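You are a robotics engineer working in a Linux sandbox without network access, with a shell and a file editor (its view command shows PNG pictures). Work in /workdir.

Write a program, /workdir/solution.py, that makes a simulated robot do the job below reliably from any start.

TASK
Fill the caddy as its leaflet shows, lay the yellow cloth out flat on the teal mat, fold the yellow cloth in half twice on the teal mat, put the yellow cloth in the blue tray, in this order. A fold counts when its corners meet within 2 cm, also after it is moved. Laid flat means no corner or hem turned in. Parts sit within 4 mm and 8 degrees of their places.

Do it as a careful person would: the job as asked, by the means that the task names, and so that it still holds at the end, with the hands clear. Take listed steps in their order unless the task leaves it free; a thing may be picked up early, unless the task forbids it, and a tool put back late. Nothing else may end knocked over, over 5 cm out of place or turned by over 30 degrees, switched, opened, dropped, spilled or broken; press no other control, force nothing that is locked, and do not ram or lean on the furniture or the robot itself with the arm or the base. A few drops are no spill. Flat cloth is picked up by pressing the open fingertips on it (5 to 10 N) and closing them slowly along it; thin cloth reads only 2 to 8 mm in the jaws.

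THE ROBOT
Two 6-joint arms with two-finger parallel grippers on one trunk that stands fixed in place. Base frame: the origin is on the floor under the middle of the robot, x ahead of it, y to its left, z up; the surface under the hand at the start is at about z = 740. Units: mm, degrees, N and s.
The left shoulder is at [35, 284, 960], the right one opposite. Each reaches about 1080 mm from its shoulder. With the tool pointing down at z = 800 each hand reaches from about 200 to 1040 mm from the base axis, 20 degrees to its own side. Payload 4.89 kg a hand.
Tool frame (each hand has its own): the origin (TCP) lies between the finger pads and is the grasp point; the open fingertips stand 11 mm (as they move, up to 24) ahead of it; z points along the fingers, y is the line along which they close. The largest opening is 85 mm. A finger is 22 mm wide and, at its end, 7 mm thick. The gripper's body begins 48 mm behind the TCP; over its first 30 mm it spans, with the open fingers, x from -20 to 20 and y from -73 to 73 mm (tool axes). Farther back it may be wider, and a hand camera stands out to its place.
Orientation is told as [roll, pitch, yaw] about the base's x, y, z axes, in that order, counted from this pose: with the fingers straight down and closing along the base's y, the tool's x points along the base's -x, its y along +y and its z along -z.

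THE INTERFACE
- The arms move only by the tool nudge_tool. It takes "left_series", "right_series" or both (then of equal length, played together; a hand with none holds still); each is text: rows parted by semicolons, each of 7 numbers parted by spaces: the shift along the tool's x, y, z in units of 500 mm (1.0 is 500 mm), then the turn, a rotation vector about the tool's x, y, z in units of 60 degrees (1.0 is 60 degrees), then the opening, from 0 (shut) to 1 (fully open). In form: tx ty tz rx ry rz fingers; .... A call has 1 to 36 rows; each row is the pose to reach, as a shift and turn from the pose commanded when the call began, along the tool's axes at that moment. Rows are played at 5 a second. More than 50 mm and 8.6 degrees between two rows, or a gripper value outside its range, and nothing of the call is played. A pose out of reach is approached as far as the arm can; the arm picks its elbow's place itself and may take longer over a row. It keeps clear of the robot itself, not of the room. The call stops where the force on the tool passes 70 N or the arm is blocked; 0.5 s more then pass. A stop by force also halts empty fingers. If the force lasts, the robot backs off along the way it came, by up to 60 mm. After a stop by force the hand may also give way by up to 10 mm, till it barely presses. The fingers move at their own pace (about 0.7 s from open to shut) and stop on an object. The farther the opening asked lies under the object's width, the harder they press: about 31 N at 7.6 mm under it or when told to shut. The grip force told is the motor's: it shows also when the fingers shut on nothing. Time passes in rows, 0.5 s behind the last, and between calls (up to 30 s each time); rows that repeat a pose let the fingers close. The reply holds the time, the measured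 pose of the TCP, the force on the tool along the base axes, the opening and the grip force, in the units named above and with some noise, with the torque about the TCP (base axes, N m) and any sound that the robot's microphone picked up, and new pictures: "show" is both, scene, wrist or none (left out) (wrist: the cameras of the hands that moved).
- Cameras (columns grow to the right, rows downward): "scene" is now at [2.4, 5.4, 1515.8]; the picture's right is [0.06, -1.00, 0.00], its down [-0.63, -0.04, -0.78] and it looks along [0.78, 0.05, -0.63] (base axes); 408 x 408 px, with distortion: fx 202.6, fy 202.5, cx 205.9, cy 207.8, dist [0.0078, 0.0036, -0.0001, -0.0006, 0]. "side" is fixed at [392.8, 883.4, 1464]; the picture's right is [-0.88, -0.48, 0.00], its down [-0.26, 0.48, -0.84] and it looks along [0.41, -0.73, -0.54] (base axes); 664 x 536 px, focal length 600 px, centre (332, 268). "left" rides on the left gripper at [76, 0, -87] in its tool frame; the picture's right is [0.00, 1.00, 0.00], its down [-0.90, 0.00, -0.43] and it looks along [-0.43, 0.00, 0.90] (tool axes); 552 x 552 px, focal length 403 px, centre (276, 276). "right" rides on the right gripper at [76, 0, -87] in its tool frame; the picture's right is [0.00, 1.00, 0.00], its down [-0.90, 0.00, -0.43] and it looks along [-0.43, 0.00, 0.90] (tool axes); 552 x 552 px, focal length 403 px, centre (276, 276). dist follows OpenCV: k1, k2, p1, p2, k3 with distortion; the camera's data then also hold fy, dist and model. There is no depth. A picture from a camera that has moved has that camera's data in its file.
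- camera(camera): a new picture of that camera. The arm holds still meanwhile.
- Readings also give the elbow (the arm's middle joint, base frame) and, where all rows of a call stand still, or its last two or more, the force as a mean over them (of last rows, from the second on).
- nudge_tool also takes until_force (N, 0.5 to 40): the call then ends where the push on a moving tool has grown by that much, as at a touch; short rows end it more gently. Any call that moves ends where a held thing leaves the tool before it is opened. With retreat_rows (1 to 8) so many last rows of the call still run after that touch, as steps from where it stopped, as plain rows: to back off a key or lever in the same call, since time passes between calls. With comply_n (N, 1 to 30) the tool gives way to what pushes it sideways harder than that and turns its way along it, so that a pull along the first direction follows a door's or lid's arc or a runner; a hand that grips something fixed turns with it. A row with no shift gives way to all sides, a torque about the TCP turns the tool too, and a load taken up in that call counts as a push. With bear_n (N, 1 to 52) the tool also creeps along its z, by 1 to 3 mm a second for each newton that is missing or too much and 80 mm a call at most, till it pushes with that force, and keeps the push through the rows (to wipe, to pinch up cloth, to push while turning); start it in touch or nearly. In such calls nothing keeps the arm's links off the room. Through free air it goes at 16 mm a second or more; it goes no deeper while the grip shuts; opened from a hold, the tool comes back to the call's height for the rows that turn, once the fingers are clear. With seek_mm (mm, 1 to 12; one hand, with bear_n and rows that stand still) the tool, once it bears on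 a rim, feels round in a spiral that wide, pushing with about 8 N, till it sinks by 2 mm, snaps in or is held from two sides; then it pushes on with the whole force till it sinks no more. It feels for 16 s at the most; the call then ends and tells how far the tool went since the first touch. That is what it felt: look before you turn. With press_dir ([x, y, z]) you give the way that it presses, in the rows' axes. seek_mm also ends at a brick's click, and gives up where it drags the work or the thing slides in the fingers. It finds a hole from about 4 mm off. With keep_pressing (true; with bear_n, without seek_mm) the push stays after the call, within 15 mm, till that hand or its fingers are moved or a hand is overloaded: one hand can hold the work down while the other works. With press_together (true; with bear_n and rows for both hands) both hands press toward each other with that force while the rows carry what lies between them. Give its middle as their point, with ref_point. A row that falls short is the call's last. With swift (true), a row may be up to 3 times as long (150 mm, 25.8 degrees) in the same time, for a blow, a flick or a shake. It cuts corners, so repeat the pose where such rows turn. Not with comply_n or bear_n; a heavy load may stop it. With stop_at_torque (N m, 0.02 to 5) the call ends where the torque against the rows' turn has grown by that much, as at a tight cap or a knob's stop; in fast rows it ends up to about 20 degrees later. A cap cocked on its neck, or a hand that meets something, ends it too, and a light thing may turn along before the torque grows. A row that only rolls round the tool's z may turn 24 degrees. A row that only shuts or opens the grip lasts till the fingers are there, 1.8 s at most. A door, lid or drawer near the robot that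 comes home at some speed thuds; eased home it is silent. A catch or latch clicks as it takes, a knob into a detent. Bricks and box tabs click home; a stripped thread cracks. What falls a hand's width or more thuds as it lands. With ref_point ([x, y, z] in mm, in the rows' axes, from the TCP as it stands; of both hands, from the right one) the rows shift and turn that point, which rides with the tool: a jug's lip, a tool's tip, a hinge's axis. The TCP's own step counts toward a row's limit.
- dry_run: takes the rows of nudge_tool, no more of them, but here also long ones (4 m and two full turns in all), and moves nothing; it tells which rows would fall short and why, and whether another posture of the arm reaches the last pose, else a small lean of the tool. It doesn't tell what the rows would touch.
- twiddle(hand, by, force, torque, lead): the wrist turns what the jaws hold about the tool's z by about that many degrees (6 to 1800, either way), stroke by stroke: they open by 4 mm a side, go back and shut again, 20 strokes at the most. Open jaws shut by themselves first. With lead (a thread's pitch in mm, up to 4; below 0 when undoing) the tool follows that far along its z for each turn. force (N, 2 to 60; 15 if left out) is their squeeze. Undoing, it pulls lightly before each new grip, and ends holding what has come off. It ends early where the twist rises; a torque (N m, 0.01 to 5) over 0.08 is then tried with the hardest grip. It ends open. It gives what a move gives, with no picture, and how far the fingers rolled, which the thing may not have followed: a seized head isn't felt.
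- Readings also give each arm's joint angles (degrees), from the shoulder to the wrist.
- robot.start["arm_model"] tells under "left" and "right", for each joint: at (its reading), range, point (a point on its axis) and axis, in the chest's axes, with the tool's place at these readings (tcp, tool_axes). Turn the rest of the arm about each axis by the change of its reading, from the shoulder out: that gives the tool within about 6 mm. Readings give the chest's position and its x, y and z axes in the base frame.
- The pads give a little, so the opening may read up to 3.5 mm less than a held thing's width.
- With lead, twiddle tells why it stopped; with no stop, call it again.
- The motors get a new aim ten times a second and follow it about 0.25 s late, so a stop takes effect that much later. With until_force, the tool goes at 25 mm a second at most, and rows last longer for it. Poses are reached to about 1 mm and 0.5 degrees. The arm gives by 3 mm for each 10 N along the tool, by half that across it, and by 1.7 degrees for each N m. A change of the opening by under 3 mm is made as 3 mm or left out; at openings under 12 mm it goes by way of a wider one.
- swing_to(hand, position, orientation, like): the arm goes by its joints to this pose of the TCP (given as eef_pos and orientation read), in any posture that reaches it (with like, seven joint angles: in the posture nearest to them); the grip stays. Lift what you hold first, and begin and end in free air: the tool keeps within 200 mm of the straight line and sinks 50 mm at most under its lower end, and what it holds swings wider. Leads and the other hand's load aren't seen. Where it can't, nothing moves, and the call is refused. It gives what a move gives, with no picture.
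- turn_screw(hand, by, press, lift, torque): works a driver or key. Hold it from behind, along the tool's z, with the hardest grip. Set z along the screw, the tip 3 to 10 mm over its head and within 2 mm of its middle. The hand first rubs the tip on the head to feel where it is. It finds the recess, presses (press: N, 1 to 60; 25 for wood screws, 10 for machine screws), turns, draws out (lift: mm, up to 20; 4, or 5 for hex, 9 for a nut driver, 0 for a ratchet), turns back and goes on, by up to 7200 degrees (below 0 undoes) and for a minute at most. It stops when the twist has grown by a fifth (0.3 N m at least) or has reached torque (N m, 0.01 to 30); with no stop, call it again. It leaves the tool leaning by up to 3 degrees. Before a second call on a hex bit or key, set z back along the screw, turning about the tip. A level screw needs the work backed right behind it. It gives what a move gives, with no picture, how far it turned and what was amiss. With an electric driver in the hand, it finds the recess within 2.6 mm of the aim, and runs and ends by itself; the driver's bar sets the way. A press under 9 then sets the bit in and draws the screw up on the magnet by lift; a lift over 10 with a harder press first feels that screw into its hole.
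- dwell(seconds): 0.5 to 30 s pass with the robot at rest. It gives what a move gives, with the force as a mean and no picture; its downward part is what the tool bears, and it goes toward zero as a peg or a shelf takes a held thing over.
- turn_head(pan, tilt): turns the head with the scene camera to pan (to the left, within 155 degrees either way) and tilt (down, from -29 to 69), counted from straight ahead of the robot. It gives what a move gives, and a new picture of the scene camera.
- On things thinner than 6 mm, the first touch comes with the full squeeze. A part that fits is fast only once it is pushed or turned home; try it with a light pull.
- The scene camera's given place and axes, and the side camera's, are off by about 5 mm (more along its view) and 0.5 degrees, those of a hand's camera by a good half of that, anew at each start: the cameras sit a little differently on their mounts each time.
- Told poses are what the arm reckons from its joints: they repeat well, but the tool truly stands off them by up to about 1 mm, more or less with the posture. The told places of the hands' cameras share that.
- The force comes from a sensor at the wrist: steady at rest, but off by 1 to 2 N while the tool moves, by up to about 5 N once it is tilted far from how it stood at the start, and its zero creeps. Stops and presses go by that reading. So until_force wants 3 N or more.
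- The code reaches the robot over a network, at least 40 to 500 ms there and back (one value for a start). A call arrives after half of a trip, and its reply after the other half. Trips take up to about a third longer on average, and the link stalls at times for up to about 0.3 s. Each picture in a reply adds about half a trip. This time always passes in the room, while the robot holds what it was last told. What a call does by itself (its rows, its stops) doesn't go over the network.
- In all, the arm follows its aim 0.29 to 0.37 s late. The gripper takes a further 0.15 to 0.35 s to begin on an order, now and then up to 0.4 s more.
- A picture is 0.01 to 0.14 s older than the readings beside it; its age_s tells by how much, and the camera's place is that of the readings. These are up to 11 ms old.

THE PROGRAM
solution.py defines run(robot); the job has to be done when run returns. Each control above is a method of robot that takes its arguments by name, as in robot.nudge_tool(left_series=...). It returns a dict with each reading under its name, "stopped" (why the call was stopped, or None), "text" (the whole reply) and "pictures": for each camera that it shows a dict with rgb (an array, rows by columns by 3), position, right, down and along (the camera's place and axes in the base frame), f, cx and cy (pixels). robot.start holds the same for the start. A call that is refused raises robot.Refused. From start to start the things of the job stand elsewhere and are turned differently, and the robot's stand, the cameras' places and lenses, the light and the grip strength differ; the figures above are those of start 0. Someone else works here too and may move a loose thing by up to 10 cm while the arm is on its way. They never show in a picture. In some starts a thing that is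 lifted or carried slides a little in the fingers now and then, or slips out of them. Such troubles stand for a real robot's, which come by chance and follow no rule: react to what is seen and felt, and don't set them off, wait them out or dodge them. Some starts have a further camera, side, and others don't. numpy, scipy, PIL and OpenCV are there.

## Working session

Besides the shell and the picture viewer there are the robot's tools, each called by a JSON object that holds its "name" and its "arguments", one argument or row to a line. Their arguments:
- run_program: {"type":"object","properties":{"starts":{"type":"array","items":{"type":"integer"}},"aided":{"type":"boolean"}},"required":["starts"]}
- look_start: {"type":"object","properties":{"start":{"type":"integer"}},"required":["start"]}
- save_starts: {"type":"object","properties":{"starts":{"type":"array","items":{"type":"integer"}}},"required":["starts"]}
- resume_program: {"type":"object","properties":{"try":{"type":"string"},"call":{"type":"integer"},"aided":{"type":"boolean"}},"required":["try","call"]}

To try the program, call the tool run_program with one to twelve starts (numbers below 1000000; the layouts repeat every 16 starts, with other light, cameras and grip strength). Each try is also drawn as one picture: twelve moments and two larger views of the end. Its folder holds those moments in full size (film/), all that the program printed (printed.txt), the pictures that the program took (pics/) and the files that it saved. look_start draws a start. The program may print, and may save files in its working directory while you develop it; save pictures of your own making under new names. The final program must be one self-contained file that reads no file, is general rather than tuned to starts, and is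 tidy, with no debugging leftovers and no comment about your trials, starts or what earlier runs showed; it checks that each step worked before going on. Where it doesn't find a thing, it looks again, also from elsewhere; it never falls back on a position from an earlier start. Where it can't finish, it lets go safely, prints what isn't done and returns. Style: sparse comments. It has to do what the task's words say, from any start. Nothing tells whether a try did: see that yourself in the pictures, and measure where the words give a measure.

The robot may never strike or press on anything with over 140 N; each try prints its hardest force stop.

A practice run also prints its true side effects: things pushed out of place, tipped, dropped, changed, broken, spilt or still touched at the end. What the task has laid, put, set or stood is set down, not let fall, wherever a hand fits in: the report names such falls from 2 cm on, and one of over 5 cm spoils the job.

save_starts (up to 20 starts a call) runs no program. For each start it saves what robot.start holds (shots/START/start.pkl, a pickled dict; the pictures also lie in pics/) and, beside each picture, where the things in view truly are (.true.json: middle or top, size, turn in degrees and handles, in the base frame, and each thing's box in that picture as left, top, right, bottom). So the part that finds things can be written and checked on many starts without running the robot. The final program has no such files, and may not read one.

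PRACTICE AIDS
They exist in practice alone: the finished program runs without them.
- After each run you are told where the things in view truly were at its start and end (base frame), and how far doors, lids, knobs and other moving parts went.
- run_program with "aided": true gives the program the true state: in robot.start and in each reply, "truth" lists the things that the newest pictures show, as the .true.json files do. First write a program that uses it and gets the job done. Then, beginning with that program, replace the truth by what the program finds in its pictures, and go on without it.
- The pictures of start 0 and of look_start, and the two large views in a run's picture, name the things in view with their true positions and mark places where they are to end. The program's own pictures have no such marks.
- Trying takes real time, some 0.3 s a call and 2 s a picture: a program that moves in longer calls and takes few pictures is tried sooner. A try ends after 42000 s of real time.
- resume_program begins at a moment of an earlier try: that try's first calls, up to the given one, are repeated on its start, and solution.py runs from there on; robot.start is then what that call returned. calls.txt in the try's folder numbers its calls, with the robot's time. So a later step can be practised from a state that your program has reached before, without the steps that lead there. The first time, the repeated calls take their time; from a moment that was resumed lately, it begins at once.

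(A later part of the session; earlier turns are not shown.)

```bash
cd /workdir && ls . src dev runs 2>/dev/null | head -120 && wc -l src/* dev/* && cat src/a_base.py src/b_view.py
```

```text
.:
__pycache__
dev
out
pics
runs
shots
solution.py
src
start0

dev:
build.sh
f_common.py
f_data.py
f_fill.py
f_prim.py
f_x.py
hovers.py
meas.py
meas2.py
meas3.py
odd.py
reach.py
show.py
t_det.py
t_held.py
t_held2.py
t_held3.py
t_held4.py
t_held5.py
tab.py
util.py

runs:
002_start11
003_start0
004_start0
004_start11
004_start6
005_start0
006_start0
007_start0
008_start0
009_start0
010_start0
011_start0
012_start0
013_start0
014_start0
015_start0
016_start0
017_start1
017_start2
017_start3
017_start4
018_start10
018_start11
018_start12
018_start13
018_start14
018_start15
018_start2
018_start5
018_start6
018_start7
018_start8
018_start9

src:
a_base.py
b_view.py
c_rig.py
d_bench.py
e_caddy.py
  120 src/a_base.py
  306 src/b_view.py
  115 src/c_rig.py
  196 src/d_bench.py
  374 src/e_caddy.py
    3 dev/build.sh
   47 dev/f_common.py
   35 dev/f_data.py
   10 dev/f_fill.py
   55 dev/f_prim.py
   29 dev/f_x.py
   31 dev/hovers.py
   38 dev/meas.py
   14 dev/meas2.py
   34 dev/meas3.py
   10 dev/odd.py
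   17 dev/reach.py
    9 dev/show.py
   23 dev/t_det.py
   28 dev/t_held.py
   17 dev/t_held2.py
   10 dev/t_held3.py
   15 dev/t_held4.py
   10 dev/t_held5.py
   10 dev/tab.py
   29 dev/util.py
 1585 total
"""Fills the pouring caddy, then spreads the yellow cloth, folds it twice and lays it in the tray."""
import functools
import itertools

import cv2
import numpy as np
from scipy import ndimage
from scipy.optimize import least_squares
from scipy.spatial.transform import Rotation

UP = np.array([0.0, 0.0, 1.0])
TOOL_DOWN = np.diag([-1.0, 1.0, -1.0])
HANDS = ("left", "right")


class Trouble(Exception):
    """A step that cannot be finished."""


# ---------------------------------------------------------------- geometry

def norm(v):
    return float(np.linalg.norm(v))


def unit(v):
    return np.asarray(v, float) / max(norm(v), 1e-9)


def wrap(angle, period=360.0):
    return (angle + period / 2) % period - period / 2


def heading(v):
    return float(np.degrees(np.arctan2(v[1], v[0])))


def toward(angle):
    return np.array([np.cos(np.radians(angle)), np.sin(np.radians(angle))])


def at(xy, z):
    return np.array([xy[0], xy[1], z], float)


def turn(axis, angle):
    return Rotation.from_rotvec(unit(axis) * np.radians(angle)).as_matrix()


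def spin(angle):
    c, s = toward(angle)
    return np.array([[c, -s, 0.0], [s, c, 0.0], [0.0, 0.0, 1.0]])


def pose_of(position, yaw=0.0, lean=0.0, bank=0.0):
    """A tool pose. A positive lean points the fingers along yaw, away from the hand's camera."""
    return np.array([*position, yaw, lean, bank], float)


def axes_of(pose):
    return Rotation.from_euler("xyz", [pose[5], -pose[4], pose[3]], degrees=True).as_matrix() @ TOOL_DOWN


def pose_with(position, axes):
    bank, pitch, yaw = Rotation.from_matrix(axes @ TOOL_DOWN).as_euler("xyz", degrees=True)
    return pose_of(position, yaw, -pitch, bank)


def shifted(pose, shift):
    return np.r_[pose[:3] + np.asarray(shift, float), pose[3:]]


def at_height(pose, z):
    return np.r_[pose[:2], z, pose[3:]]


def stand(xy, z, yaw=0.0):
    """Where a thing is: the middle of its foot, its yaw, and its tilt about the base's x and y."""
    return np.array([xy[0], xy[1], z, yaw, 0.0, 0.0], float)


def tilt_of(where):
    return Rotation.from_rotvec([where[4], where[5], 0.0], degrees=True).as_matrix()


def placed(points, where):
    return np.asarray(points, float) @ (tilt_of(where) @ spin(where[3])).T + where[:3]


def own_axes(points, where):
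    return (np.asarray(points, float)[..., :2] - where[:2]) @ spin(where[3])[:2, :2]


def circle(radius, z, n=36, centre=(0.0, 0.0)):
    a = np.arange(n) * 2 * np.pi / n
    return np.c_[centre[0] + radius * np.cos(a), centre[1] + radius * np.sin(a), np.full(n, float(z))]


def oblong(length, width, z, n=48, power=4.0, centre=(0.0, 0.0)):
    a = (np.arange(n) + 0.5) * 2 * np.pi / n
    c, s = np.cos(a) * length ** 0.7, np.sin(a) * width ** 0.7
    k = (np.abs(2 * c / length) ** power + np.abs(2 * s / width) ** power) ** (-1 / power)
    return np.c_[centre[0] + c * k, centre[1] + s * k, np.full(n, float(z))]


def rectangle(length, width, z, n=1, margin=0.0):
    corners = np.array([[1, 1], [-1, 1], [-1, -1], [1, -1], [1, 1]]) * [length / 2, width / 2]
    shares = np.linspace(margin, 1 - margin, n, endpoint=margin > 0)[:, None]
    xy = np.vstack([a + shares * (b - a) for a, b in zip(corners, corners[1:])])
    return np.c_[xy, np.full(len(xy), float(z))]


def disc(inner, outer, z):
    return np.vstack([circle(r, z, int(2 * r) + 4) for r in np.linspace(inner, outer, int((outer - inner) / 3) + 2)])


def sheet_of(length, width, z, n=14):
    x, y = np.meshgrid(np.linspace(-0.5, 0.5, n) * length, np.linspace(-0.5, 0.5, n) * width)
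    return np.c_[x.ravel(), y.ravel(), np.full(n * n, float(z))]


# ---------------------------------------------------------------- the gripper's shape

WIDE = 85.0
CAMERA = np.array([76.0, 0.0, -87.0])
CAMERA_TILT = 25.5
CAMERA_AXES = turn([0, 1, 0], -CAMERA_TILT) @ spin(90.0)


def tip_ahead(gap):
    """How far the fingertips stand ahead of the TCP."""
    return 24.4 - 57 * (1 - np.sqrt(1 - ((gap / 2 - 5) / 58.5) ** 2))


def gripper_blocks(gap):
    """Corner points, in tool axes, of the convex pieces of the fingers and the body."""
    tip, face = tip_ahead(gap), gap / 2
    pad = [(11, face, tip), (11, face + 7, tip), (11, face, tip - 38), (11, face + 14, tip - 38)]
    link = [(14, face - 1, tip - 39), (14, face + 16, tip - 30), (19, face + 27, tip - 56),
            (19, 0.45 * face + 54, -80), (19, 5, -90)]
    body = [(20, -2, -50), (20, 30, -50), (34, -2, -84), (20, 36, -84)]
    return [np.array([(x * sx, y * sy, z) for x, y, z in piece for sx in (-1, 1)], float)
            for piece in (pad, link, body) for sy in (-1, 1)]


# ---------------------------------------------------------------- pictures

HUES = {"teal": (178, 18, 0.35), "blue": (215, 16, 0.4), "purple": (296, 22, 0.4),
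        "pink": (344, 18, 0.22), "wood": (31, 13, 0.38), "yellow": (50, 13, 0.45)}


def ramp(value, low, high):
    return np.clip((value - low) / (high - low), 0.0, 1.0)


def white_gains(picture):
    """Gains that turn the table top a neutral light grey."""
    pixels = np.asarray(picture["rgb"], float).reshape(-1, 3)
    plain = pixels[(np.ptp(pixels, axis=1) < 0.2 * pixels.max(1)) & (pixels.max(1) > 125)]
    return 200.0 / np.median(plain, 0) if len(plain) > 500 else np.ones(3)


class View:
    """A picture with its camera. mount corrects the told place: a turn in degrees, then a shift."""

    def __init__(self, picture, gains=(1, 1, 1), mount=None, gap=None):
        self.rgb = np.asarray(picture["rgb"], np.float32) * np.asarray(gains, np.float32)
        u, _, v = np.linalg.svd(np.column_stack([picture[k] for k in ("right", "down", "along")]))
        self.told_axes, self.told_place = u @ v, np.array(picture["position"], float)
        self.focal = np.array([picture["f"], picture.get("fy", picture["f"])])
        self.centre = np.array([picture["cx"], picture["cy"]]) - 0.5
        self.remount(np.zeros(6) if mount is None else mount)
        self.smooth = cv2.GaussianBlur(self.rgb, (0, 0), 0.8)
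        self.clear = np.ones(self.rgb.shape[:2], np.float32)
        self.maps = {}
        if gap is not None:
            for block in gripper_blocks(gap):
                pixels = self.project((block - CAMERA) @ CAMERA_AXES @ self.told_axes.T + self.told_place)
                cv2.fillConvexPoly(self.clear, cv2.convexHull(pixels.astype(np.int32)), 0)
            self.clear = cv2.erode(self.clear, np.ones((25, 25) if mount is None else (9, 9)))

    def remount(self, mount):
        self.place = self.told_place + self.told_axes @ mount[3:]
        self.axes = self.told_axes @ Rotation.from_rotvec(mount[:3], degrees=True).as_matrix()

    def project(self, points):
        local = (np.asarray(points, float) - self.place) @ self.axes
        return local[..., :2] / np.maximum(local[..., 2:], 1.0) * self.focal + self.centre

    def rays(self, pixels):
        flat = (np.asarray(pixels, float) - self.centre) / self.focal
        return np.concatenate([flat, np.ones_like(flat[..., :1])], -1) @ self.axes.T

    def on_plane(self, pixels, z):
        rays = self.rays(pixels)
        return self.place + rays * (z - self.place[2]) / np.minimum(rays[..., 2:], -1e-3)

    def sample(self, image, pixels):
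        grid = np.clip(np.asarray(pixels, np.float32), -1e4, 1e4)
        if grid.ndim == 2:
            return self.sample(image, grid[None])[0]
        return cv2.remap(image, grid, None, cv2.INTER_LINEAR)

    def colour(self, name):
        """How much each pixel is of this colour, from 0 to 1."""
        if not self.maps:
            hue, saturation, value = cv2.split(cv2.cvtColor(self.smooth / 255, cv2.COLOR_RGB2HSV))
            for key, (middle, width, least) in HUES.items():
                self.maps[key] = (ramp(np.abs(wrap(hue - middle)), width + 4, width - 4)
                                  * ramp(saturation, least - 0.06, least + 0.06) * ramp(value, 0.1, 0.18))
            plain = ramp(saturation, 0.26, 0.18)
            self.maps["white"] = plain * ramp(value, 0.52, 0.64)
            self.maps["pale"] = ramp(saturation, 0.34, 0.22) * ramp(value, 0.2, 0.3)
            self.maps["grey"] = plain * ramp(value, 0.6, 0.5)
            self.maps["shade"] = self.maps["pale"] * ramp(value, 0.72, 0.55)
            self.maps["black"] = ramp(value, 0.36, 0.27) * ramp(saturation, 0.6, 0.4)
            slope = np.hypot(*np.gradient(cv2.GaussianBlur(self.smooth[..., :2].mean(2), (0, 0), 0.8)))
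            self.maps["edge"] = ramp(cv2.dilate(slope, np.ones((3, 3))), 1.5, 6.0)
        return self.maps[name]

    def shows(self, name, points):
        """The mean of a colour over those of the points that are in sight, and their share."""
        pixels = self.project(points)
        seen = self.sample(self.clear, pixels) > 0.9
        return float(self.sample(self.colour(name), pixels)[seen].mean()) if seen.any() else 0.0, seen.mean()


# ---------------------------------------------------------------- fitting known shapes

X, Y, Z, YAW, TILT_X, TILT_Y = np.eye(6)


def outline(points, change, foot=None):
    """An edge, anticlockwise from above, with the colour change to its outer side and the foot of its wall."""
    along = np.roll(points, -1, 0) - np.roll(points, 1, 0)
    along /= np.linalg.norm(along, axis=1, keepdims=True)
    return np.hstack([points, points if foot is None else foot, along, np.tile(unit(change), (len(points), 1))])


def facing(edge, angle, within):
    """The stretch of an edge that lies toward this angle from the thing's middle."""
    return edge[np.abs(wrap(np.degrees(np.arctan2(edge[:, 1], edge[:, 0])) - angle)) <= within]


class Shape:
    """A thing's looks: patches (colour, weight, points at one height) to find it by, outlines to measure it by."""

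    def __init__(self, patches, outlines, period=None, cell=2.0):
        self.patches, self.cell = patches, cell
        self.top, self.foot, self.along, self.change = np.hsplit(np.vstack(outlines), 4)
        self.yaws = np.arange(0.0, period, 5.0) if period else [0.0]
        self.free = [X, Y, YAW] if period else [X, Y]

    def candidates(self, views, centre, span, allowed=None, count=3):
        """The places where the patches match best, each with a score of up to 1."""
        cell = self.cell
        margin = int(max(np.linalg.norm(p[:, :2], axis=1).max() for _, _, p in self.patches) / cell) + 2
        steps = np.arange(-int(span / cell) - margin, int(span / cell) + margin + 1) * cell
        ground = np.stack(np.meshgrid(centre[0] + steps, centre[1] + steps), -1)
        layers = []
        for name, weight, points in self.patches:
            places = np.dstack([ground, np.full(ground.shape[:2], centre[2] + points[0, 2])])
            pixels = [view.project(places) for view in views]
            total = sum(v.sample(v.colour(name) * v.clear, p) for v, p in zip(views, pixels))
            seen = sum(v.sample(v.clear, p) for v, p in zip(views, pixels))
            layers.append((weight * (total + 0.003) / (seen + 0.01)).astype(np.float32))
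        ground = ground[margin:-margin, margin:-margin]
        best, best_yaw = np.full(ground.shape[:2], -9.0), np.zeros(ground.shape[:2])
        for yaw in self.yaws:
            score = 0.0
            for layer, (_, _, points) in zip(layers, self.patches):
                kernel = np.zeros((2 * margin + 1,) * 2, np.float32)
                spots = np.rint((points @ spin(yaw).T)[:, :2] / cell).astype(int) + margin
                np.add.at(kernel, (spots[:, 1], spots[:, 0]), 1 / len(spots))
                score = score + cv2.matchTemplate(layer, kernel, cv2.TM_CCORR)
            best_yaw[score > best] = yaw
            best = np.maximum(best, score)
        if allowed is not None:
            best[~allowed(ground)] = -9.0
        for _ in range(count):
            k = np.unravel_index(np.argmax(best), best.shape)
            yield stand(ground[k], centre[2], best_yaw[k]), best[k] / sum(w for _, w, _ in self.patches if w > 0)
            best[np.linalg.norm(ground - ground[k], axis=2) < 6 * cell] = -9.0

    def measure(self, view, where, reach):
        """Finds each outline point's edge in the picture, at most reach pixels from where it is expected."""
        top = view.project(placed(self.top, where))
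        along = view.project(placed(self.top + self.along, where)) - top
        normals = along[:, ::-1] * [-1, 1] / np.maximum(np.linalg.norm(along, axis=1, keepdims=True), 1e-6)
        wall_seen = ((view.project(placed(self.foot, where)) - top) * normals).sum(1) > 0
        points = np.where(wall_seen[:, None], self.foot, self.top)
        pixels = view.project(placed(points, where))
        steps = np.arange(-reach - 1, reach + 1.1, 0.5)
        lines = pixels[:, None] + steps[:, None] * normals[:, None]
        colours = view.sample(view.smooth, lines)
        rise = colours[:, 2:] - colours[:, :-2]
        slope = np.where(self.change.any(1)[:, None], np.einsum("nkc,nc->nk", rise, self.change),
                         np.linalg.norm(rise, axis=2))
        peaks = (slope[:, 1:-1] >= slope[:, :-2]) & (slope[:, 1:-1] > slope[:, 2:])
        k = np.argmax(slope[:, 1:-1] * peaks * (1 - 0.5 * (steps[2:-2] / reach) ** 2), 1) + 1
        n = np.arange(len(k))
        before, peak, after = slope[n, k - 1], slope[n, k], slope[n, k + 1]
        offset = steps[k + 1] + 0.25 * np.clip((before - after) / np.minimum(before - 2 * peak + after, -1e-6), -1, 1)
        seen = view.sample(view.clear, lines).min(1) > 0.9
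        weights = seen * peaks[n, k - 1] * ramp(peak, 3.0, 25.0)
        return points, pixels + offset[:, None] * normals, normals, weights, seen, offset

    @staticmethod
    def errors(view, where, measured):
        points, spots, normals, weights = measured[:4]
        return ((view.project(placed(points, where)) - spots) * normals).sum(1) * np.sqrt(weights)

    def support(self, view, where):
        """The share of the outline in sight that lies on a clear edge, and the share that is in sight."""
        weights, seen, offset = self.measure(view, where, 3)[3:]
        return float(((np.abs(offset) < 1.5) & (weights > 0.1)).sum() / max(seen.sum(), 1)), float(seen.mean())

    def fit(self, views, where, free=None, reaches=(9, 5, 3, 2), firm=0.03):
        """Moves the shape along the free directions onto its edges; firm holds it to where it was."""
        free = np.array(self.free if free is None else free)
        step = np.zeros(len(free))
        for reach in reaches:
            measured = [self.measure(view, where + step @ free, reach) for view in views]

            def errors(x):
                e = np.concatenate([self.errors(v, where + x @ free, m) for v, m in zip(views, measured)]) * 4 / reach
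                return np.r_[np.sign(e) * np.sqrt(np.log1p(e * e)) * reach / 4, firm * x]

            step = least_squares(errors, step, ftol=1e-4).x
        return where + step @ free

    def calibrate(self, views, where, height_doubt):
        """How a hand's camera sits on its mount, from several views of this thing; also where the thing is."""
        doubt = np.array([0.4, 0.4, 0.4, 3.0, 3.0, 3.0, height_doubt])
        measured = [self.measure(v, self.fit([v], where, [X, Y, Z, YAW], (14, 9, 5, 3)), 3) for v in views]

        def errors(x):
            for view in views:
                view.remount(x[:6])
            own = [self.errors(view, stand(x[6:8], x[8], x[9]), m) for view, m in zip(views, measured)]
            return np.concatenate(own + [2.0 * np.r_[x[:6], x[8] - where[2]] / doubt])

        x = least_squares(errors, np.r_[np.zeros(6), where[:4]], loss="soft_l1", f_scale=1.5).x
        errors(x)
        return x[:6], stand(x[6:8], x[8], x[9])


# ---------------------------------------------------------------- the things of the job

DARKER, LIGHTER, ANY = (-1, -1, -1), (1, 1, 1), (0, 0, 0)
MAT_SIDE, MAT_HEIGHT, TRAY_SIDE, TRAY_FLOOR, TRAY_RIM, CADDY_FLOOR = 380.0, 2.0, 220.0, 4.0, 22.0, 12.0
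SIDES = {"pink": -1, "white": 1}
RINGS = {"pot": (86.0, -47.0, 20.5, 24.9, 21.0), "cup": (78.0, 42.0, 23.3, 27.7, 24.0), "rod": (24.0, 50.0, 4.9, 9.3, 44.0)}
MOULD_SEAT = (0.0, -47.0)


def ring_points(colour):
    return np.vstack([circle((inner + outer) / 2, 22, 30, (SIDES[colour] * x, y))
                      for x, y, inner, outer, _ in (RINGS["pot"], RINGS["cup"])])


def well(x):
    a = np.arange(30) * 2 * np.pi / 30
    return np.c_[x + 13.0 * np.cos(a) * (1 + 0.19 * np.sin(a)), 16.0 * np.sin(a) - 0.5, np.full(30, 16.0)]


def pot_shape(colour):
    return Shape([(colour, 1.0, disc(0, 13, 41)), ("black", 1.0, disc(17, 19, 41)), ("black", -1.0, disc(0, 13, 41))],
                 [outline(circle(15.1, 41, 48), DARKER)])


def cup_shape(colour):
    inside = [("pink", 2.0, disc(0, 25, 62)), ("pink", -0.5, disc(32, 35, 62))] if colour == "pink" else [
        ("pale", 1.0, disc(0, 25, 62)), ("shade", 0.5, disc(0, 22, 62)), ("black", -1.0, disc(10, 25, 62)),
        ("shade", -0.3, disc(32, 35, 62))]
    return Shape(inside + [("edge", 1.0, circle(27, 62, 60)), ("edge", -0.4, circle(20, 62, 40))],
                 [outline(circle(27.8, 62, 64), ANY, circle(22.0, 0.5, 64)),
                  outline(circle(26.2, 62, 64), LIGHTER)])


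MAT = Shape([("teal", 1.0, sheet_of(360, 360, 0)), ("teal", 1.0, rectangle(366, 366, 0, 30)),
             ("teal", -1.0, rectangle(396, 396, 0, 30))],
            [outline(rectangle(MAT_SIDE, MAT_SIDE, MAT_HEIGHT, 40, 0.02), (1, 0.3, 0.3))], period=90, cell=5.0)
TRAY = Shape([("blue", 1.0, sheet_of(200, 200, TRAY_RIM)), ("blue", 1.0, rectangle(208, 208, TRAY_RIM, 20)),
              ("blue", -1.0, rectangle(244, 244, TRAY_RIM, 20))],
             [outline(rectangle(TRAY_SIDE, TRAY_SIDE, TRAY_RIM - 1, 20, 0.1), (1, 0.3, -0.8),
                      rectangle(TRAY_SIDE - 2, TRAY_SIDE - 2, 1, 20, 0.1))], period=90, cell=4.0)
CADDY = Shape([("grey", 1.0, rectangle(218, 158, CADDY_FLOOR, 20)), ("grey", 1.0, sheet_of(200, 20, CADDY_FLOOR)),
               ("grey", -1.0, rectangle(250, 190, CADDY_FLOOR, 20)), ("pink", 1.0, ring_points("pink")),
               ("white", 0.5, ring_points("white")), ("purple", 1.0, oblong(109, 53, 14, centre=MOULD_SEAT))],
              [outline(circle(r, z, 36 if r > 10 else 16, (side * x, y)), change) for side in (-1, 1)
               for x, y, inner, outer, z in RINGS.values() for r, change in ((inner, LIGHTER), (outer, DARKER))],
              period=360, cell=2.5)
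BLOCK = Shape([("wood", 1.0, sheet_of(92, 42, 35)), ("wood", -0.7, rectangle(116, 66, 35, 14))],
              [outline(rectangle(100, 50, 35, 20, 0.06), (0, 0.5, 1), rectangle(100, 50, 0, 20, 0.06))], period=180)
MOULD = Shape([("purple", 1.0, sheet_of(90, 36, 16)), ("purple", -0.7, oblong(116, 61, 16))],
              [outline(oblong(100.5, 45.2, 16, 72), (-1, 1, -0.2), oblong(102, 47, 1, 72))], period=180)
WELLS = Shape([], [outline(well(x), (1, 0, 1)) for x in (-31, 0, 31)])



def held_shape(kind, gap):
    """A part as the hand's camera sees it from the part's -x side."""
    if kind == "mould":
        rim = outline(oblong(101.7, 45.2, 15, 240), ANY, oblong(103.4, 47, 0, 240))
        edges = [outline(well(x) - 0.5 * UP, (1, 0, 1)) for x in (-31, 0, 31)] + [facing(rim, a, 12) for a in (0, 180)]
    elif kind == "pot":
        edges = [outline(circle(15.1, 41, 40), DARKER), facing(outline(circle(21, 29.5, 60), LIGHTER), 180, 60),
                 facing(outline(circle(20, 0, 90), DARKER), 180, 50)]
    elif kind == "cup":
        squeezed = np.array([1.0, 1.0, 1.0]) + (55 - gap) * np.array([0.002, -0.012, 0.0])
        edges = [facing(outline(circle(26.3, 62, 90) * squeezed, LIGHTER), 180, 36),
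                 facing(outline(circle(21.7, 0, 120) * squeezed, DARKER), 180, 44)]
    else:
        side = np.outer(np.arange(0, 30, 3), UP)
        edges = [facing(outline(circle(4.3, 0, 48), DARKER), 180, 50),
                 outline(side[::-1] + (0, 4.5, 0), DARKER)[1:-1], outline(side - (0, 4.5, 0), DARKER)[1:-1]]
    return Shape([], edges)


def ring_shape(kind):
    """The side of a ring that a part above it leaves in sight."""
    _, _, inner, outer, top = RINGS[kind]
    within, top = (180 if kind == "rod" else 70), top - CADDY_FLOOR
    return Shape([], [facing(outline(circle(inner, top, 72), LIGHTER), 180, within),
                      facing(outline(circle(outer, top, 72), DARKER), 180, within)])
```

```bash
cd /workdir && cat src/c_rig.py src/d_bench.py
```

```text
# ---------------------------------------------------------------- arms

class Arm:
    """Closed-form reach of one arm, from the model that the robot gives."""

    def __init__(self, start, hand):
        model = start["arm_model"][hand]
        p = np.array(model["point"], float)
        across = np.array(model["axis"][1], float)
        self.base = p[0] + start["chest position"]
        self.length = sum(norm(v - across * (v @ across)) for v in (p[3] - p[1], p[4] - p[3]))
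        self.offset = float((p[5] - p[0]) @ across)
        self.wrist = abs(float((p[6] - p[5]) @ model["axis"][5]))
        self.tool = abs(float((model["tcp"] - p[5]) @ model["axis"][6]))

    def bearing(self, position):
        w = np.asarray(position[:2]) - self.base[:2]
        return heading(w) - np.degrees(np.arcsin(np.clip(self.offset / max(norm(w), 1.0), -1, 1)))

    def solve(self, pose):
        """The arm's spare length, and the wrist's roll, at this pose."""
        axes = axes_of(pose)
        centre = pose[:3] - self.tool * axes[:, 2]
        out = at(toward(self.bearing(centre)), 0.0)
        across = np.cross(UP, out)
        link = unit(np.cross(axes[:, 2], across))
        joint = centre - self.base - self.wrist * link
        roll = np.degrees(np.arctan2(np.cross(link, axes[:, 0]) @ axes[:, 2], -link @ axes[:, 0]))
        return self.length - np.hypot(joint @ out, joint[2]), roll

    def reaches(self, *poses, spare=6.0):
        return all(left >= spare and abs(roll) <= 166 for left, roll in map(self.solve, poses))

    def unwound(self, pose):
        """The same pose, its yaw counted so that going straight to it stays in the wrist's range."""
        bearing = self.bearing(pose[:3] - self.tool * axes_of(pose)[:, 2])
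        roll = self.solve(pose)[1]
        return np.r_[pose[:3], bearing + roll + wrap(pose[3] - bearing - roll), pose[4:]]


class Rig:
    """Moves the hands through poses given in the base frame."""

    def __init__(self, robot):
        self.robot = robot
        self.reply = robot.start
        self.arms = {hand: Arm(robot.start, hand) for hand in HANDS}
        self.gaps = {hand: min(WIDE, self.gap(hand)) for hand in HANDS}
        self.mounts = {}
        self.gains = {name: white_gains(picture) for name, picture in robot.start["pictures"].items()}

    def pose(self, hand):
        roll, pitch, yaw = self.reply[hand + "_orientation"]
        return self.arms[hand].unwound(pose_of(self.reply[hand + "_eef_pos"], yaw, -pitch, roll))

    def gap(self, hand):
        return float(self.reply[hand + "_finger_gap"])

    def force(self, hand):
        return np.array(self.reply[hand + "_wrist_force"], float)

    def play(self, rows, **options):
        """Plays rows of (pose, gap) for one hand or both; returns why the robot stopped, if it did."""
        total, done = len(next(iter(rows.values()))), 0
        while done < total:
            origin = {hand: self.pose(hand) for hand in rows}
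            count = min(36, total - done)
            while count > 1 and any(norm(r[done + count - 1][0][3:] - origin[h][3:]) > 165 for h, r in rows.items()):
                count -= 1
            series = {}
            for hand, own in rows.items():
                axes = axes_of(origin[hand])
                lines = []
                for pose, gap in own[done:done + count]:
                    shift = axes.T @ (pose[:3] - origin[hand][:3]) / 500
                    rotation = Rotation.from_matrix(axes.T @ axes_of(pose)).as_rotvec(degrees=True) / 60
                    lines.append(" ".join(f"{v:.5f}" for v in (*shift, *rotation, np.clip(gap / WIDE, 0, 1))))
                    self.gaps[hand] = gap
                series[hand + "_series"] = ";".join(lines)
            self.reply = self.robot.nudge_tool(**series, **options)
            done += count
            if self.reply["stopped"]:
                return self.reply["stopped"]
            if done < total and any(norm(self.pose(h)[:3] - r[done - 1][0][:3]) > 8 for h, r in rows.items()):
                return "fell short"
        return None

    def move(self, paths, step=36.0, gaps=None, settle=1, **options):
        """Moves through the poses of each hand's path, leg by leg, the hands keeping time."""
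        here = {hand: self.pose(hand) for hand in paths}
        rows = {hand: [] for hand in paths}
        gaps = {**self.gaps, **(gaps or {})}
        for leg in zip(*paths.values()):
            goal = {hand: self.arms[hand].unwound(pose) for hand, pose in zip(paths, leg)}
            n = int(max(max(norm(goal[h][:3] - here[h][:3]) / step,
                            np.abs(goal[h][3:] - here[h][3:]).sum() / 7.5) for h in paths)) + 1
            for hand in paths:
                rows[hand] += [(p, gaps[hand]) for p in np.linspace(here[hand], goal[hand], n + 1)[1:]]
            here = goal
        return self.play({hand: r + r[-1:] * settle for hand, r in rows.items()}, **options)

    def go(self, hand, *poses, gap=None, **options):
        return self.move({hand: poses}, gaps=None if gap is None else {hand: gap}, **options)

    def grip(self, gaps, rows=3, **options):
        """Takes the fingers evenly to these openings while the hands stand still."""
        return self.play({hand: [(self.pose(hand), g) for g in np.r_[np.linspace(self.gaps[hand], gap, rows + 1)[1:], gap]]
                          for hand, gap in gaps.items()}, **options)

    def view(self, camera, picture=None):
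        picture = picture or self.robot.camera(camera=camera)["pictures"][camera]
        gains = self.gains[camera] if camera in self.gains else white_gains(picture)
        return View(picture, gains, self.mounts.get(camera), self.gap(camera) if camera in HANDS else None)


# ---------------------------------------------------------------- the work bench

@functools.lru_cache(maxsize=None)
def hand_balls(gap):
    """Balls (x, y, z, radius) in tool axes that cover the hand and its camera."""
    points = np.vstack([(a + b) / 2 for block in gripper_blocks(gap)[:4]
                        for a, b in itertools.combinations_with_replacement(block, 2)])
    points = np.unique(np.rint(points), axis=0)
    return np.vstack([np.c_[points, np.zeros(len(points))], [0, 0, -95, 45], [0, 0, -160, 48],
                      [*(CAMERA + [5, 0, -15]), 32], [45, 0, -115, 22], [-50, 0, -125, 30]])


def eye_pose(target, distance, yaw, lean, above=6.0):
    """The tool pose whose camera sees the target at this distance, some degrees above the picture's middle."""
    axes = axes_of(pose_of((0, 0, 0), yaw, lean))
    along = axes @ turn([0, 1, 0], above - CAMERA_TILT) @ UP
    return pose_of(target - distance * along - axes @ CAMERA, yaw, lean)


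class Bench:
    """What is known of the table, and how to get about over it."""

    def __init__(self, robot):
        self.rig = Rig(robot)
        self.table = 740.0
        self.mat = self.caddy = self.block = self.tray = None
        self.parts = [Part("mould", "purple")] + [Part(kind, colour) for kind in RINGS for colour in ("white", "pink")]
        self.holds = {}

    def on_mat(self, x, y, z=0.0):
        return placed([x, y, z], self.mat)

    def ground(self, xy):
        if self.caddy is not None and (np.abs(own_axes(xy, self.caddy)) < (115, 85)).all():
            return self.table + CADDY_FLOOR
        return self.table + MAT_HEIGHT * (np.abs(own_axes(xy, self.mat)).max() < MAT_SIDE / 2 + 12)

    def columns(self, skip=None):
        """What stands in the way, as upright cylinders (x, y, top, radius)."""
        found = [np.c_[placed(part.columns[:, :3], part.where), part.columns[:, 3]]
                 for part in self.parts if part.where is not None and part is not skip]
        if self.caddy is not None:
            rings = np.array([(side * x, y, z, r) for x, y, _, r, z in RINGS.values() for side in (-1, 1)])
            found.append(np.c_[placed(rings[:, :3], self.caddy), rings[:, 3]])
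            found.append(np.c_[placed(sheet_of(170, 110, CADDY_FLOOR + 4, 4), self.caddy), np.full(16, 38)])
        if self.block is not None:
            found.append(np.c_[placed([(x, 0, 35) for x in (-28, 0, 28)], self.block), np.full(3, 32)])
        if self.tray is not None:
            found.append(np.c_[placed(rectangle(212, 212, TRAY_RIM, 14), self.tray), np.full(56, 8)])
        return np.vstack(found + [[0, 0, 0, 0]])

    def clearance(self, poses, gap, skip=None, load=None):
        """The least room, at each pose, between the hand with its load and what stands on the table."""
        balls = hand_balls(round(gap))
        if load is not None:
            balls = np.vstack([balls, np.c_[load, np.zeros(len(load))]])
        columns, room = self.columns(skip), []
        for pose in poses:
            points = balls[:, :3] @ axes_of(pose).T + pose[:3]
            near = columns[(np.linalg.norm(columns[:, :2] - pose[:2], axis=1) < 260) | (columns[:, 3] == 0)]
            beside = np.linalg.norm(points[:, None, :2] - near[:, :2], axis=2) - near[:, 3]
            free = np.maximum(beside, points[:, None, 2] - near[:, 2]).min(1)
            if self.mat is not None:
                # The leaflet leans back behind the mat.
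                ahead = own_axes(points, self.mat)[:, 0] - MAT_SIDE / 2 - 45
                free = np.minimum(free, 0.9 * (0.45 * (points[:, 2] - self.table) - ahead))
            room.append((free - balls[:, 3]).min())
        return np.array(room)

    def drawn_in(self, hand, pose, by):
        return shifted(pose, at(-by * unit(pose[:2] - self.rig.arms[hand].base[:2]), 0))

    def route(self, hand, goal, gap, skip=None, load=None):
        """The lowest of a few simple ways to the goal that stays in reach and clear of things."""
        arm = self.rig.arms[hand]
        start, goal = self.rig.pose(hand), arm.unwound(goal)
        need = min(14.0, self.clearance([start, goal], gap, skip, load).min() - 2)
        spare = min(4.0, arm.solve(start)[0] - 1)
        across = at(unit(spin(90)[:2, :2] @ (goal - start)[:2]), 0)
        lowest = min(start[2], goal[2])
        for z in [0.0, *np.arange(lowest + 20, max(lowest + 200, self.table + 300), 20)]:
            for inward, aside in ((0, 0), (60, 0), (0, 70), (0, -70), (130, 0), (220, 0)):
                ends = [at_height(p, max(p[2], z)) for p in (start, goal)]
                ends = [p if arm.reaches(p, spare=spare) else self.drawn_in(hand, p, 8 - arm.solve(p)[0]) for p in ends]
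                vias = [shifted(self.drawn_in(hand, ends[0] + share * (ends[1] - ends[0]), inward), aside * across)
                        for share in (0.25, 0.75) if inward or aside]
                path = [start, ends[0], *vias, ends[1], goal]
                path = [b for a, b in zip(path, path[1:]) if norm(b - a) > 1e-6] or [goal]
                steps = [p for a, b in zip([start] + path, path) for p in np.linspace(a, b, int(norm(b - a) / 12) + 2)]
                if arm.reaches(*steps, spare=spare) and all(
                        self.clearance([p], gap, skip, load)[0] >= need for p in steps):
                    return path
        raise Trouble(f"no free way for the {hand} hand")

    def travel(self, hand, goal, gap=None, **options):
        """Takes a hand to the goal. One that holds a part keeps its grip."""
        hold = self.holds.get(hand)
        gap = self.rig.gaps[hand] if gap is None or hold else gap
        path = self.route(hand, goal, max(gap, self.rig.gap(hand)), hold and hold.part, hold and hold.load())
        return self.rig.go(hand, *path, gap=gap, **options)

    def park(self, hand):
        """Takes a hand out of the other's way and out of the pictures."""
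        arm = self.rig.arms[hand]
        side = np.sign(arm.base[1])
        y = side * np.clip(side * self.mat[1] + 420, 380, 620)
        goal = pose_of((540, y, self.table + 280), arm.bearing((540, y)))
        if norm(self.rig.pose(hand)[:3] - goal[:3]) > 30:
            self.travel(hand, goal, WIDE)

    def look(self, hand, xy, distance=330.0, roll=0.0, lean=0.0):
        """A picture of a place on the table, from as nearly this side and distance as the arm allows."""
        arm = self.rig.arms[hand]
        target, yaw = at(xy, self.table + 15), arm.bearing(xy) + roll
        tilts = [lean + more * np.sign(np.cos(np.radians(roll))) for more in (0, 7, 14, 21)]
        poses = [eye_pose(target, distance, yaw, tilt) for tilt in tilts]
        poses = [at_height(pose, max(pose[2], self.table + 150 + 90 * (hand in self.holds))) for pose in poses]
        pose = next((p for p in poses if arm.reaches(p, spare=15)), poses[-1])
        while not arm.reaches(pose, spare=15) and norm(pose[:2] - arm.base[:2]) > 400:
            pose = self.drawn_in(hand, pose, 10)
        self.travel(hand, pose, WIDE, settle=2)
        return self.rig.view(hand)

    def spot(self, shape, views, xy, span, least, supported=0.55, allowed=None, z=None):
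        """Where the pictures show this shape within span of xy, or None."""
        best = (0.0, None)
        for view in views:
            for where, score in shape.candidates([view], at(xy, self.table if z is None else z), span, allowed):
                if score >= least:
                    where = shape.fit([view], where, reaches=(12, 7, 4, 2))
                    support, seen = shape.support(view, where)
                    if support > supported and seen > 0.45 and score * support * seen > best[0]:
                        best = (score * support * seen, where)
        return best[1]

    def search(self, name, finder, first, hands=HANDS):
        """Looks here and there over the table till the finder has its thing."""
        places = [(x, y) for y in (0, 220, 420, -220, -420, 620) for x in (-90, 90)]
        places = [self.on_mat(x, y)[:2] for x, y in places]
        for k, xy in enumerate([first, first] + sorted(places, key=lambda p: norm(p - first))):
            hand = max(hands, key=lambda h: 250 * (h == "left") - norm(xy - self.rig.arms[h].base[:2]))
            self.park(other(hand))
            found = finder(self.look(hand, xy, 340, roll=(0, 70, -40)[min(k, 2)]), xy)
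            if found is not None:
                return found
        raise Trouble(f"the {name} is nowhere to be seen")

    def find_mat(self):
        rig = self.rig
        views = [rig.view(name, picture) for name, picture in rig.robot.start["pictures"].items() if name != "side"]
        for pan in (0, 30, -30, None):
            where, score = next(MAT.candidates(views, np.array([800.0, 0.0, self.table]), 600))
            if score > 0.5:
                self.mat = stand(where, self.table, wrap(where[3], 90))
                return
            if pan is not None:
                views = [rig.view("scene", rig.robot.turn_head(pan=pan, tilt=42)["pictures"]["scene"])]
        raise Trouble("the teal mat is nowhere to be seen")

    def find_caddy(self, *hands):
        first = self.on_mat(50, 380)[:2] if self.caddy is None else self.caddy[:2]
        self.caddy = self.search("caddy", lambda view, xy: self.spot(CADDY, [view], xy, 200, 0.5, 0.4), first, hands or HANDS)

    def find_tray(self):
        first = self.on_mat(-90, -335)[:2] if self.tray is None else self.tray[:2]
        self.tray = self.search("blue tray", lambda view, xy: self.spot(TRAY, [view], xy, 200, 0.6), first, ["right"])

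    def survey(self):
        """Finds the fixtures and measures how the hands' cameras sit."""
        rig = self.rig
        self.find_mat()
        for _ in range(3):
            self.find_caddy()
            views = [self.look("left", self.caddy[:2], *how)
                     for how in ((225, 0, 0), (250, -75, -10), (270, -150, -20), (260, 110, -15))]
            mount, caddy = CADDY.calibrate(views, self.caddy, 1.0)
            if min(CADDY.support(view, caddy)[0] for view in views) > 0.8:
                break
        else:
            raise Trouble("the pictures of the caddy do not agree")
        rig.mounts["left"], self.caddy, self.table = mount, caddy, caddy[2]
        self.park("left")
        self.mat[2] = self.table
        views = [self.look("right", self.on_mat(x, y)[:2], *how) for x, y, *how in
                 ((-20, -20, 400, 0, 0), (-110, -110, 230, -100, -15), (-20, -40, 380, 150, -20), (-100, -110, 240, 60, -15))]
        self.mat = MAT.fit(views[:1], self.mat, reaches=(30, 14, 7, 3))
        rig.mounts["right"], mat = MAT.calibrate(views, self.mat, 0.1)
        self.mat = stand(mat, self.table, mat[3])
        self.find_tray()
        return views


def other(hand):
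    return HANDS[1 - HANDS.index(hand)]
```

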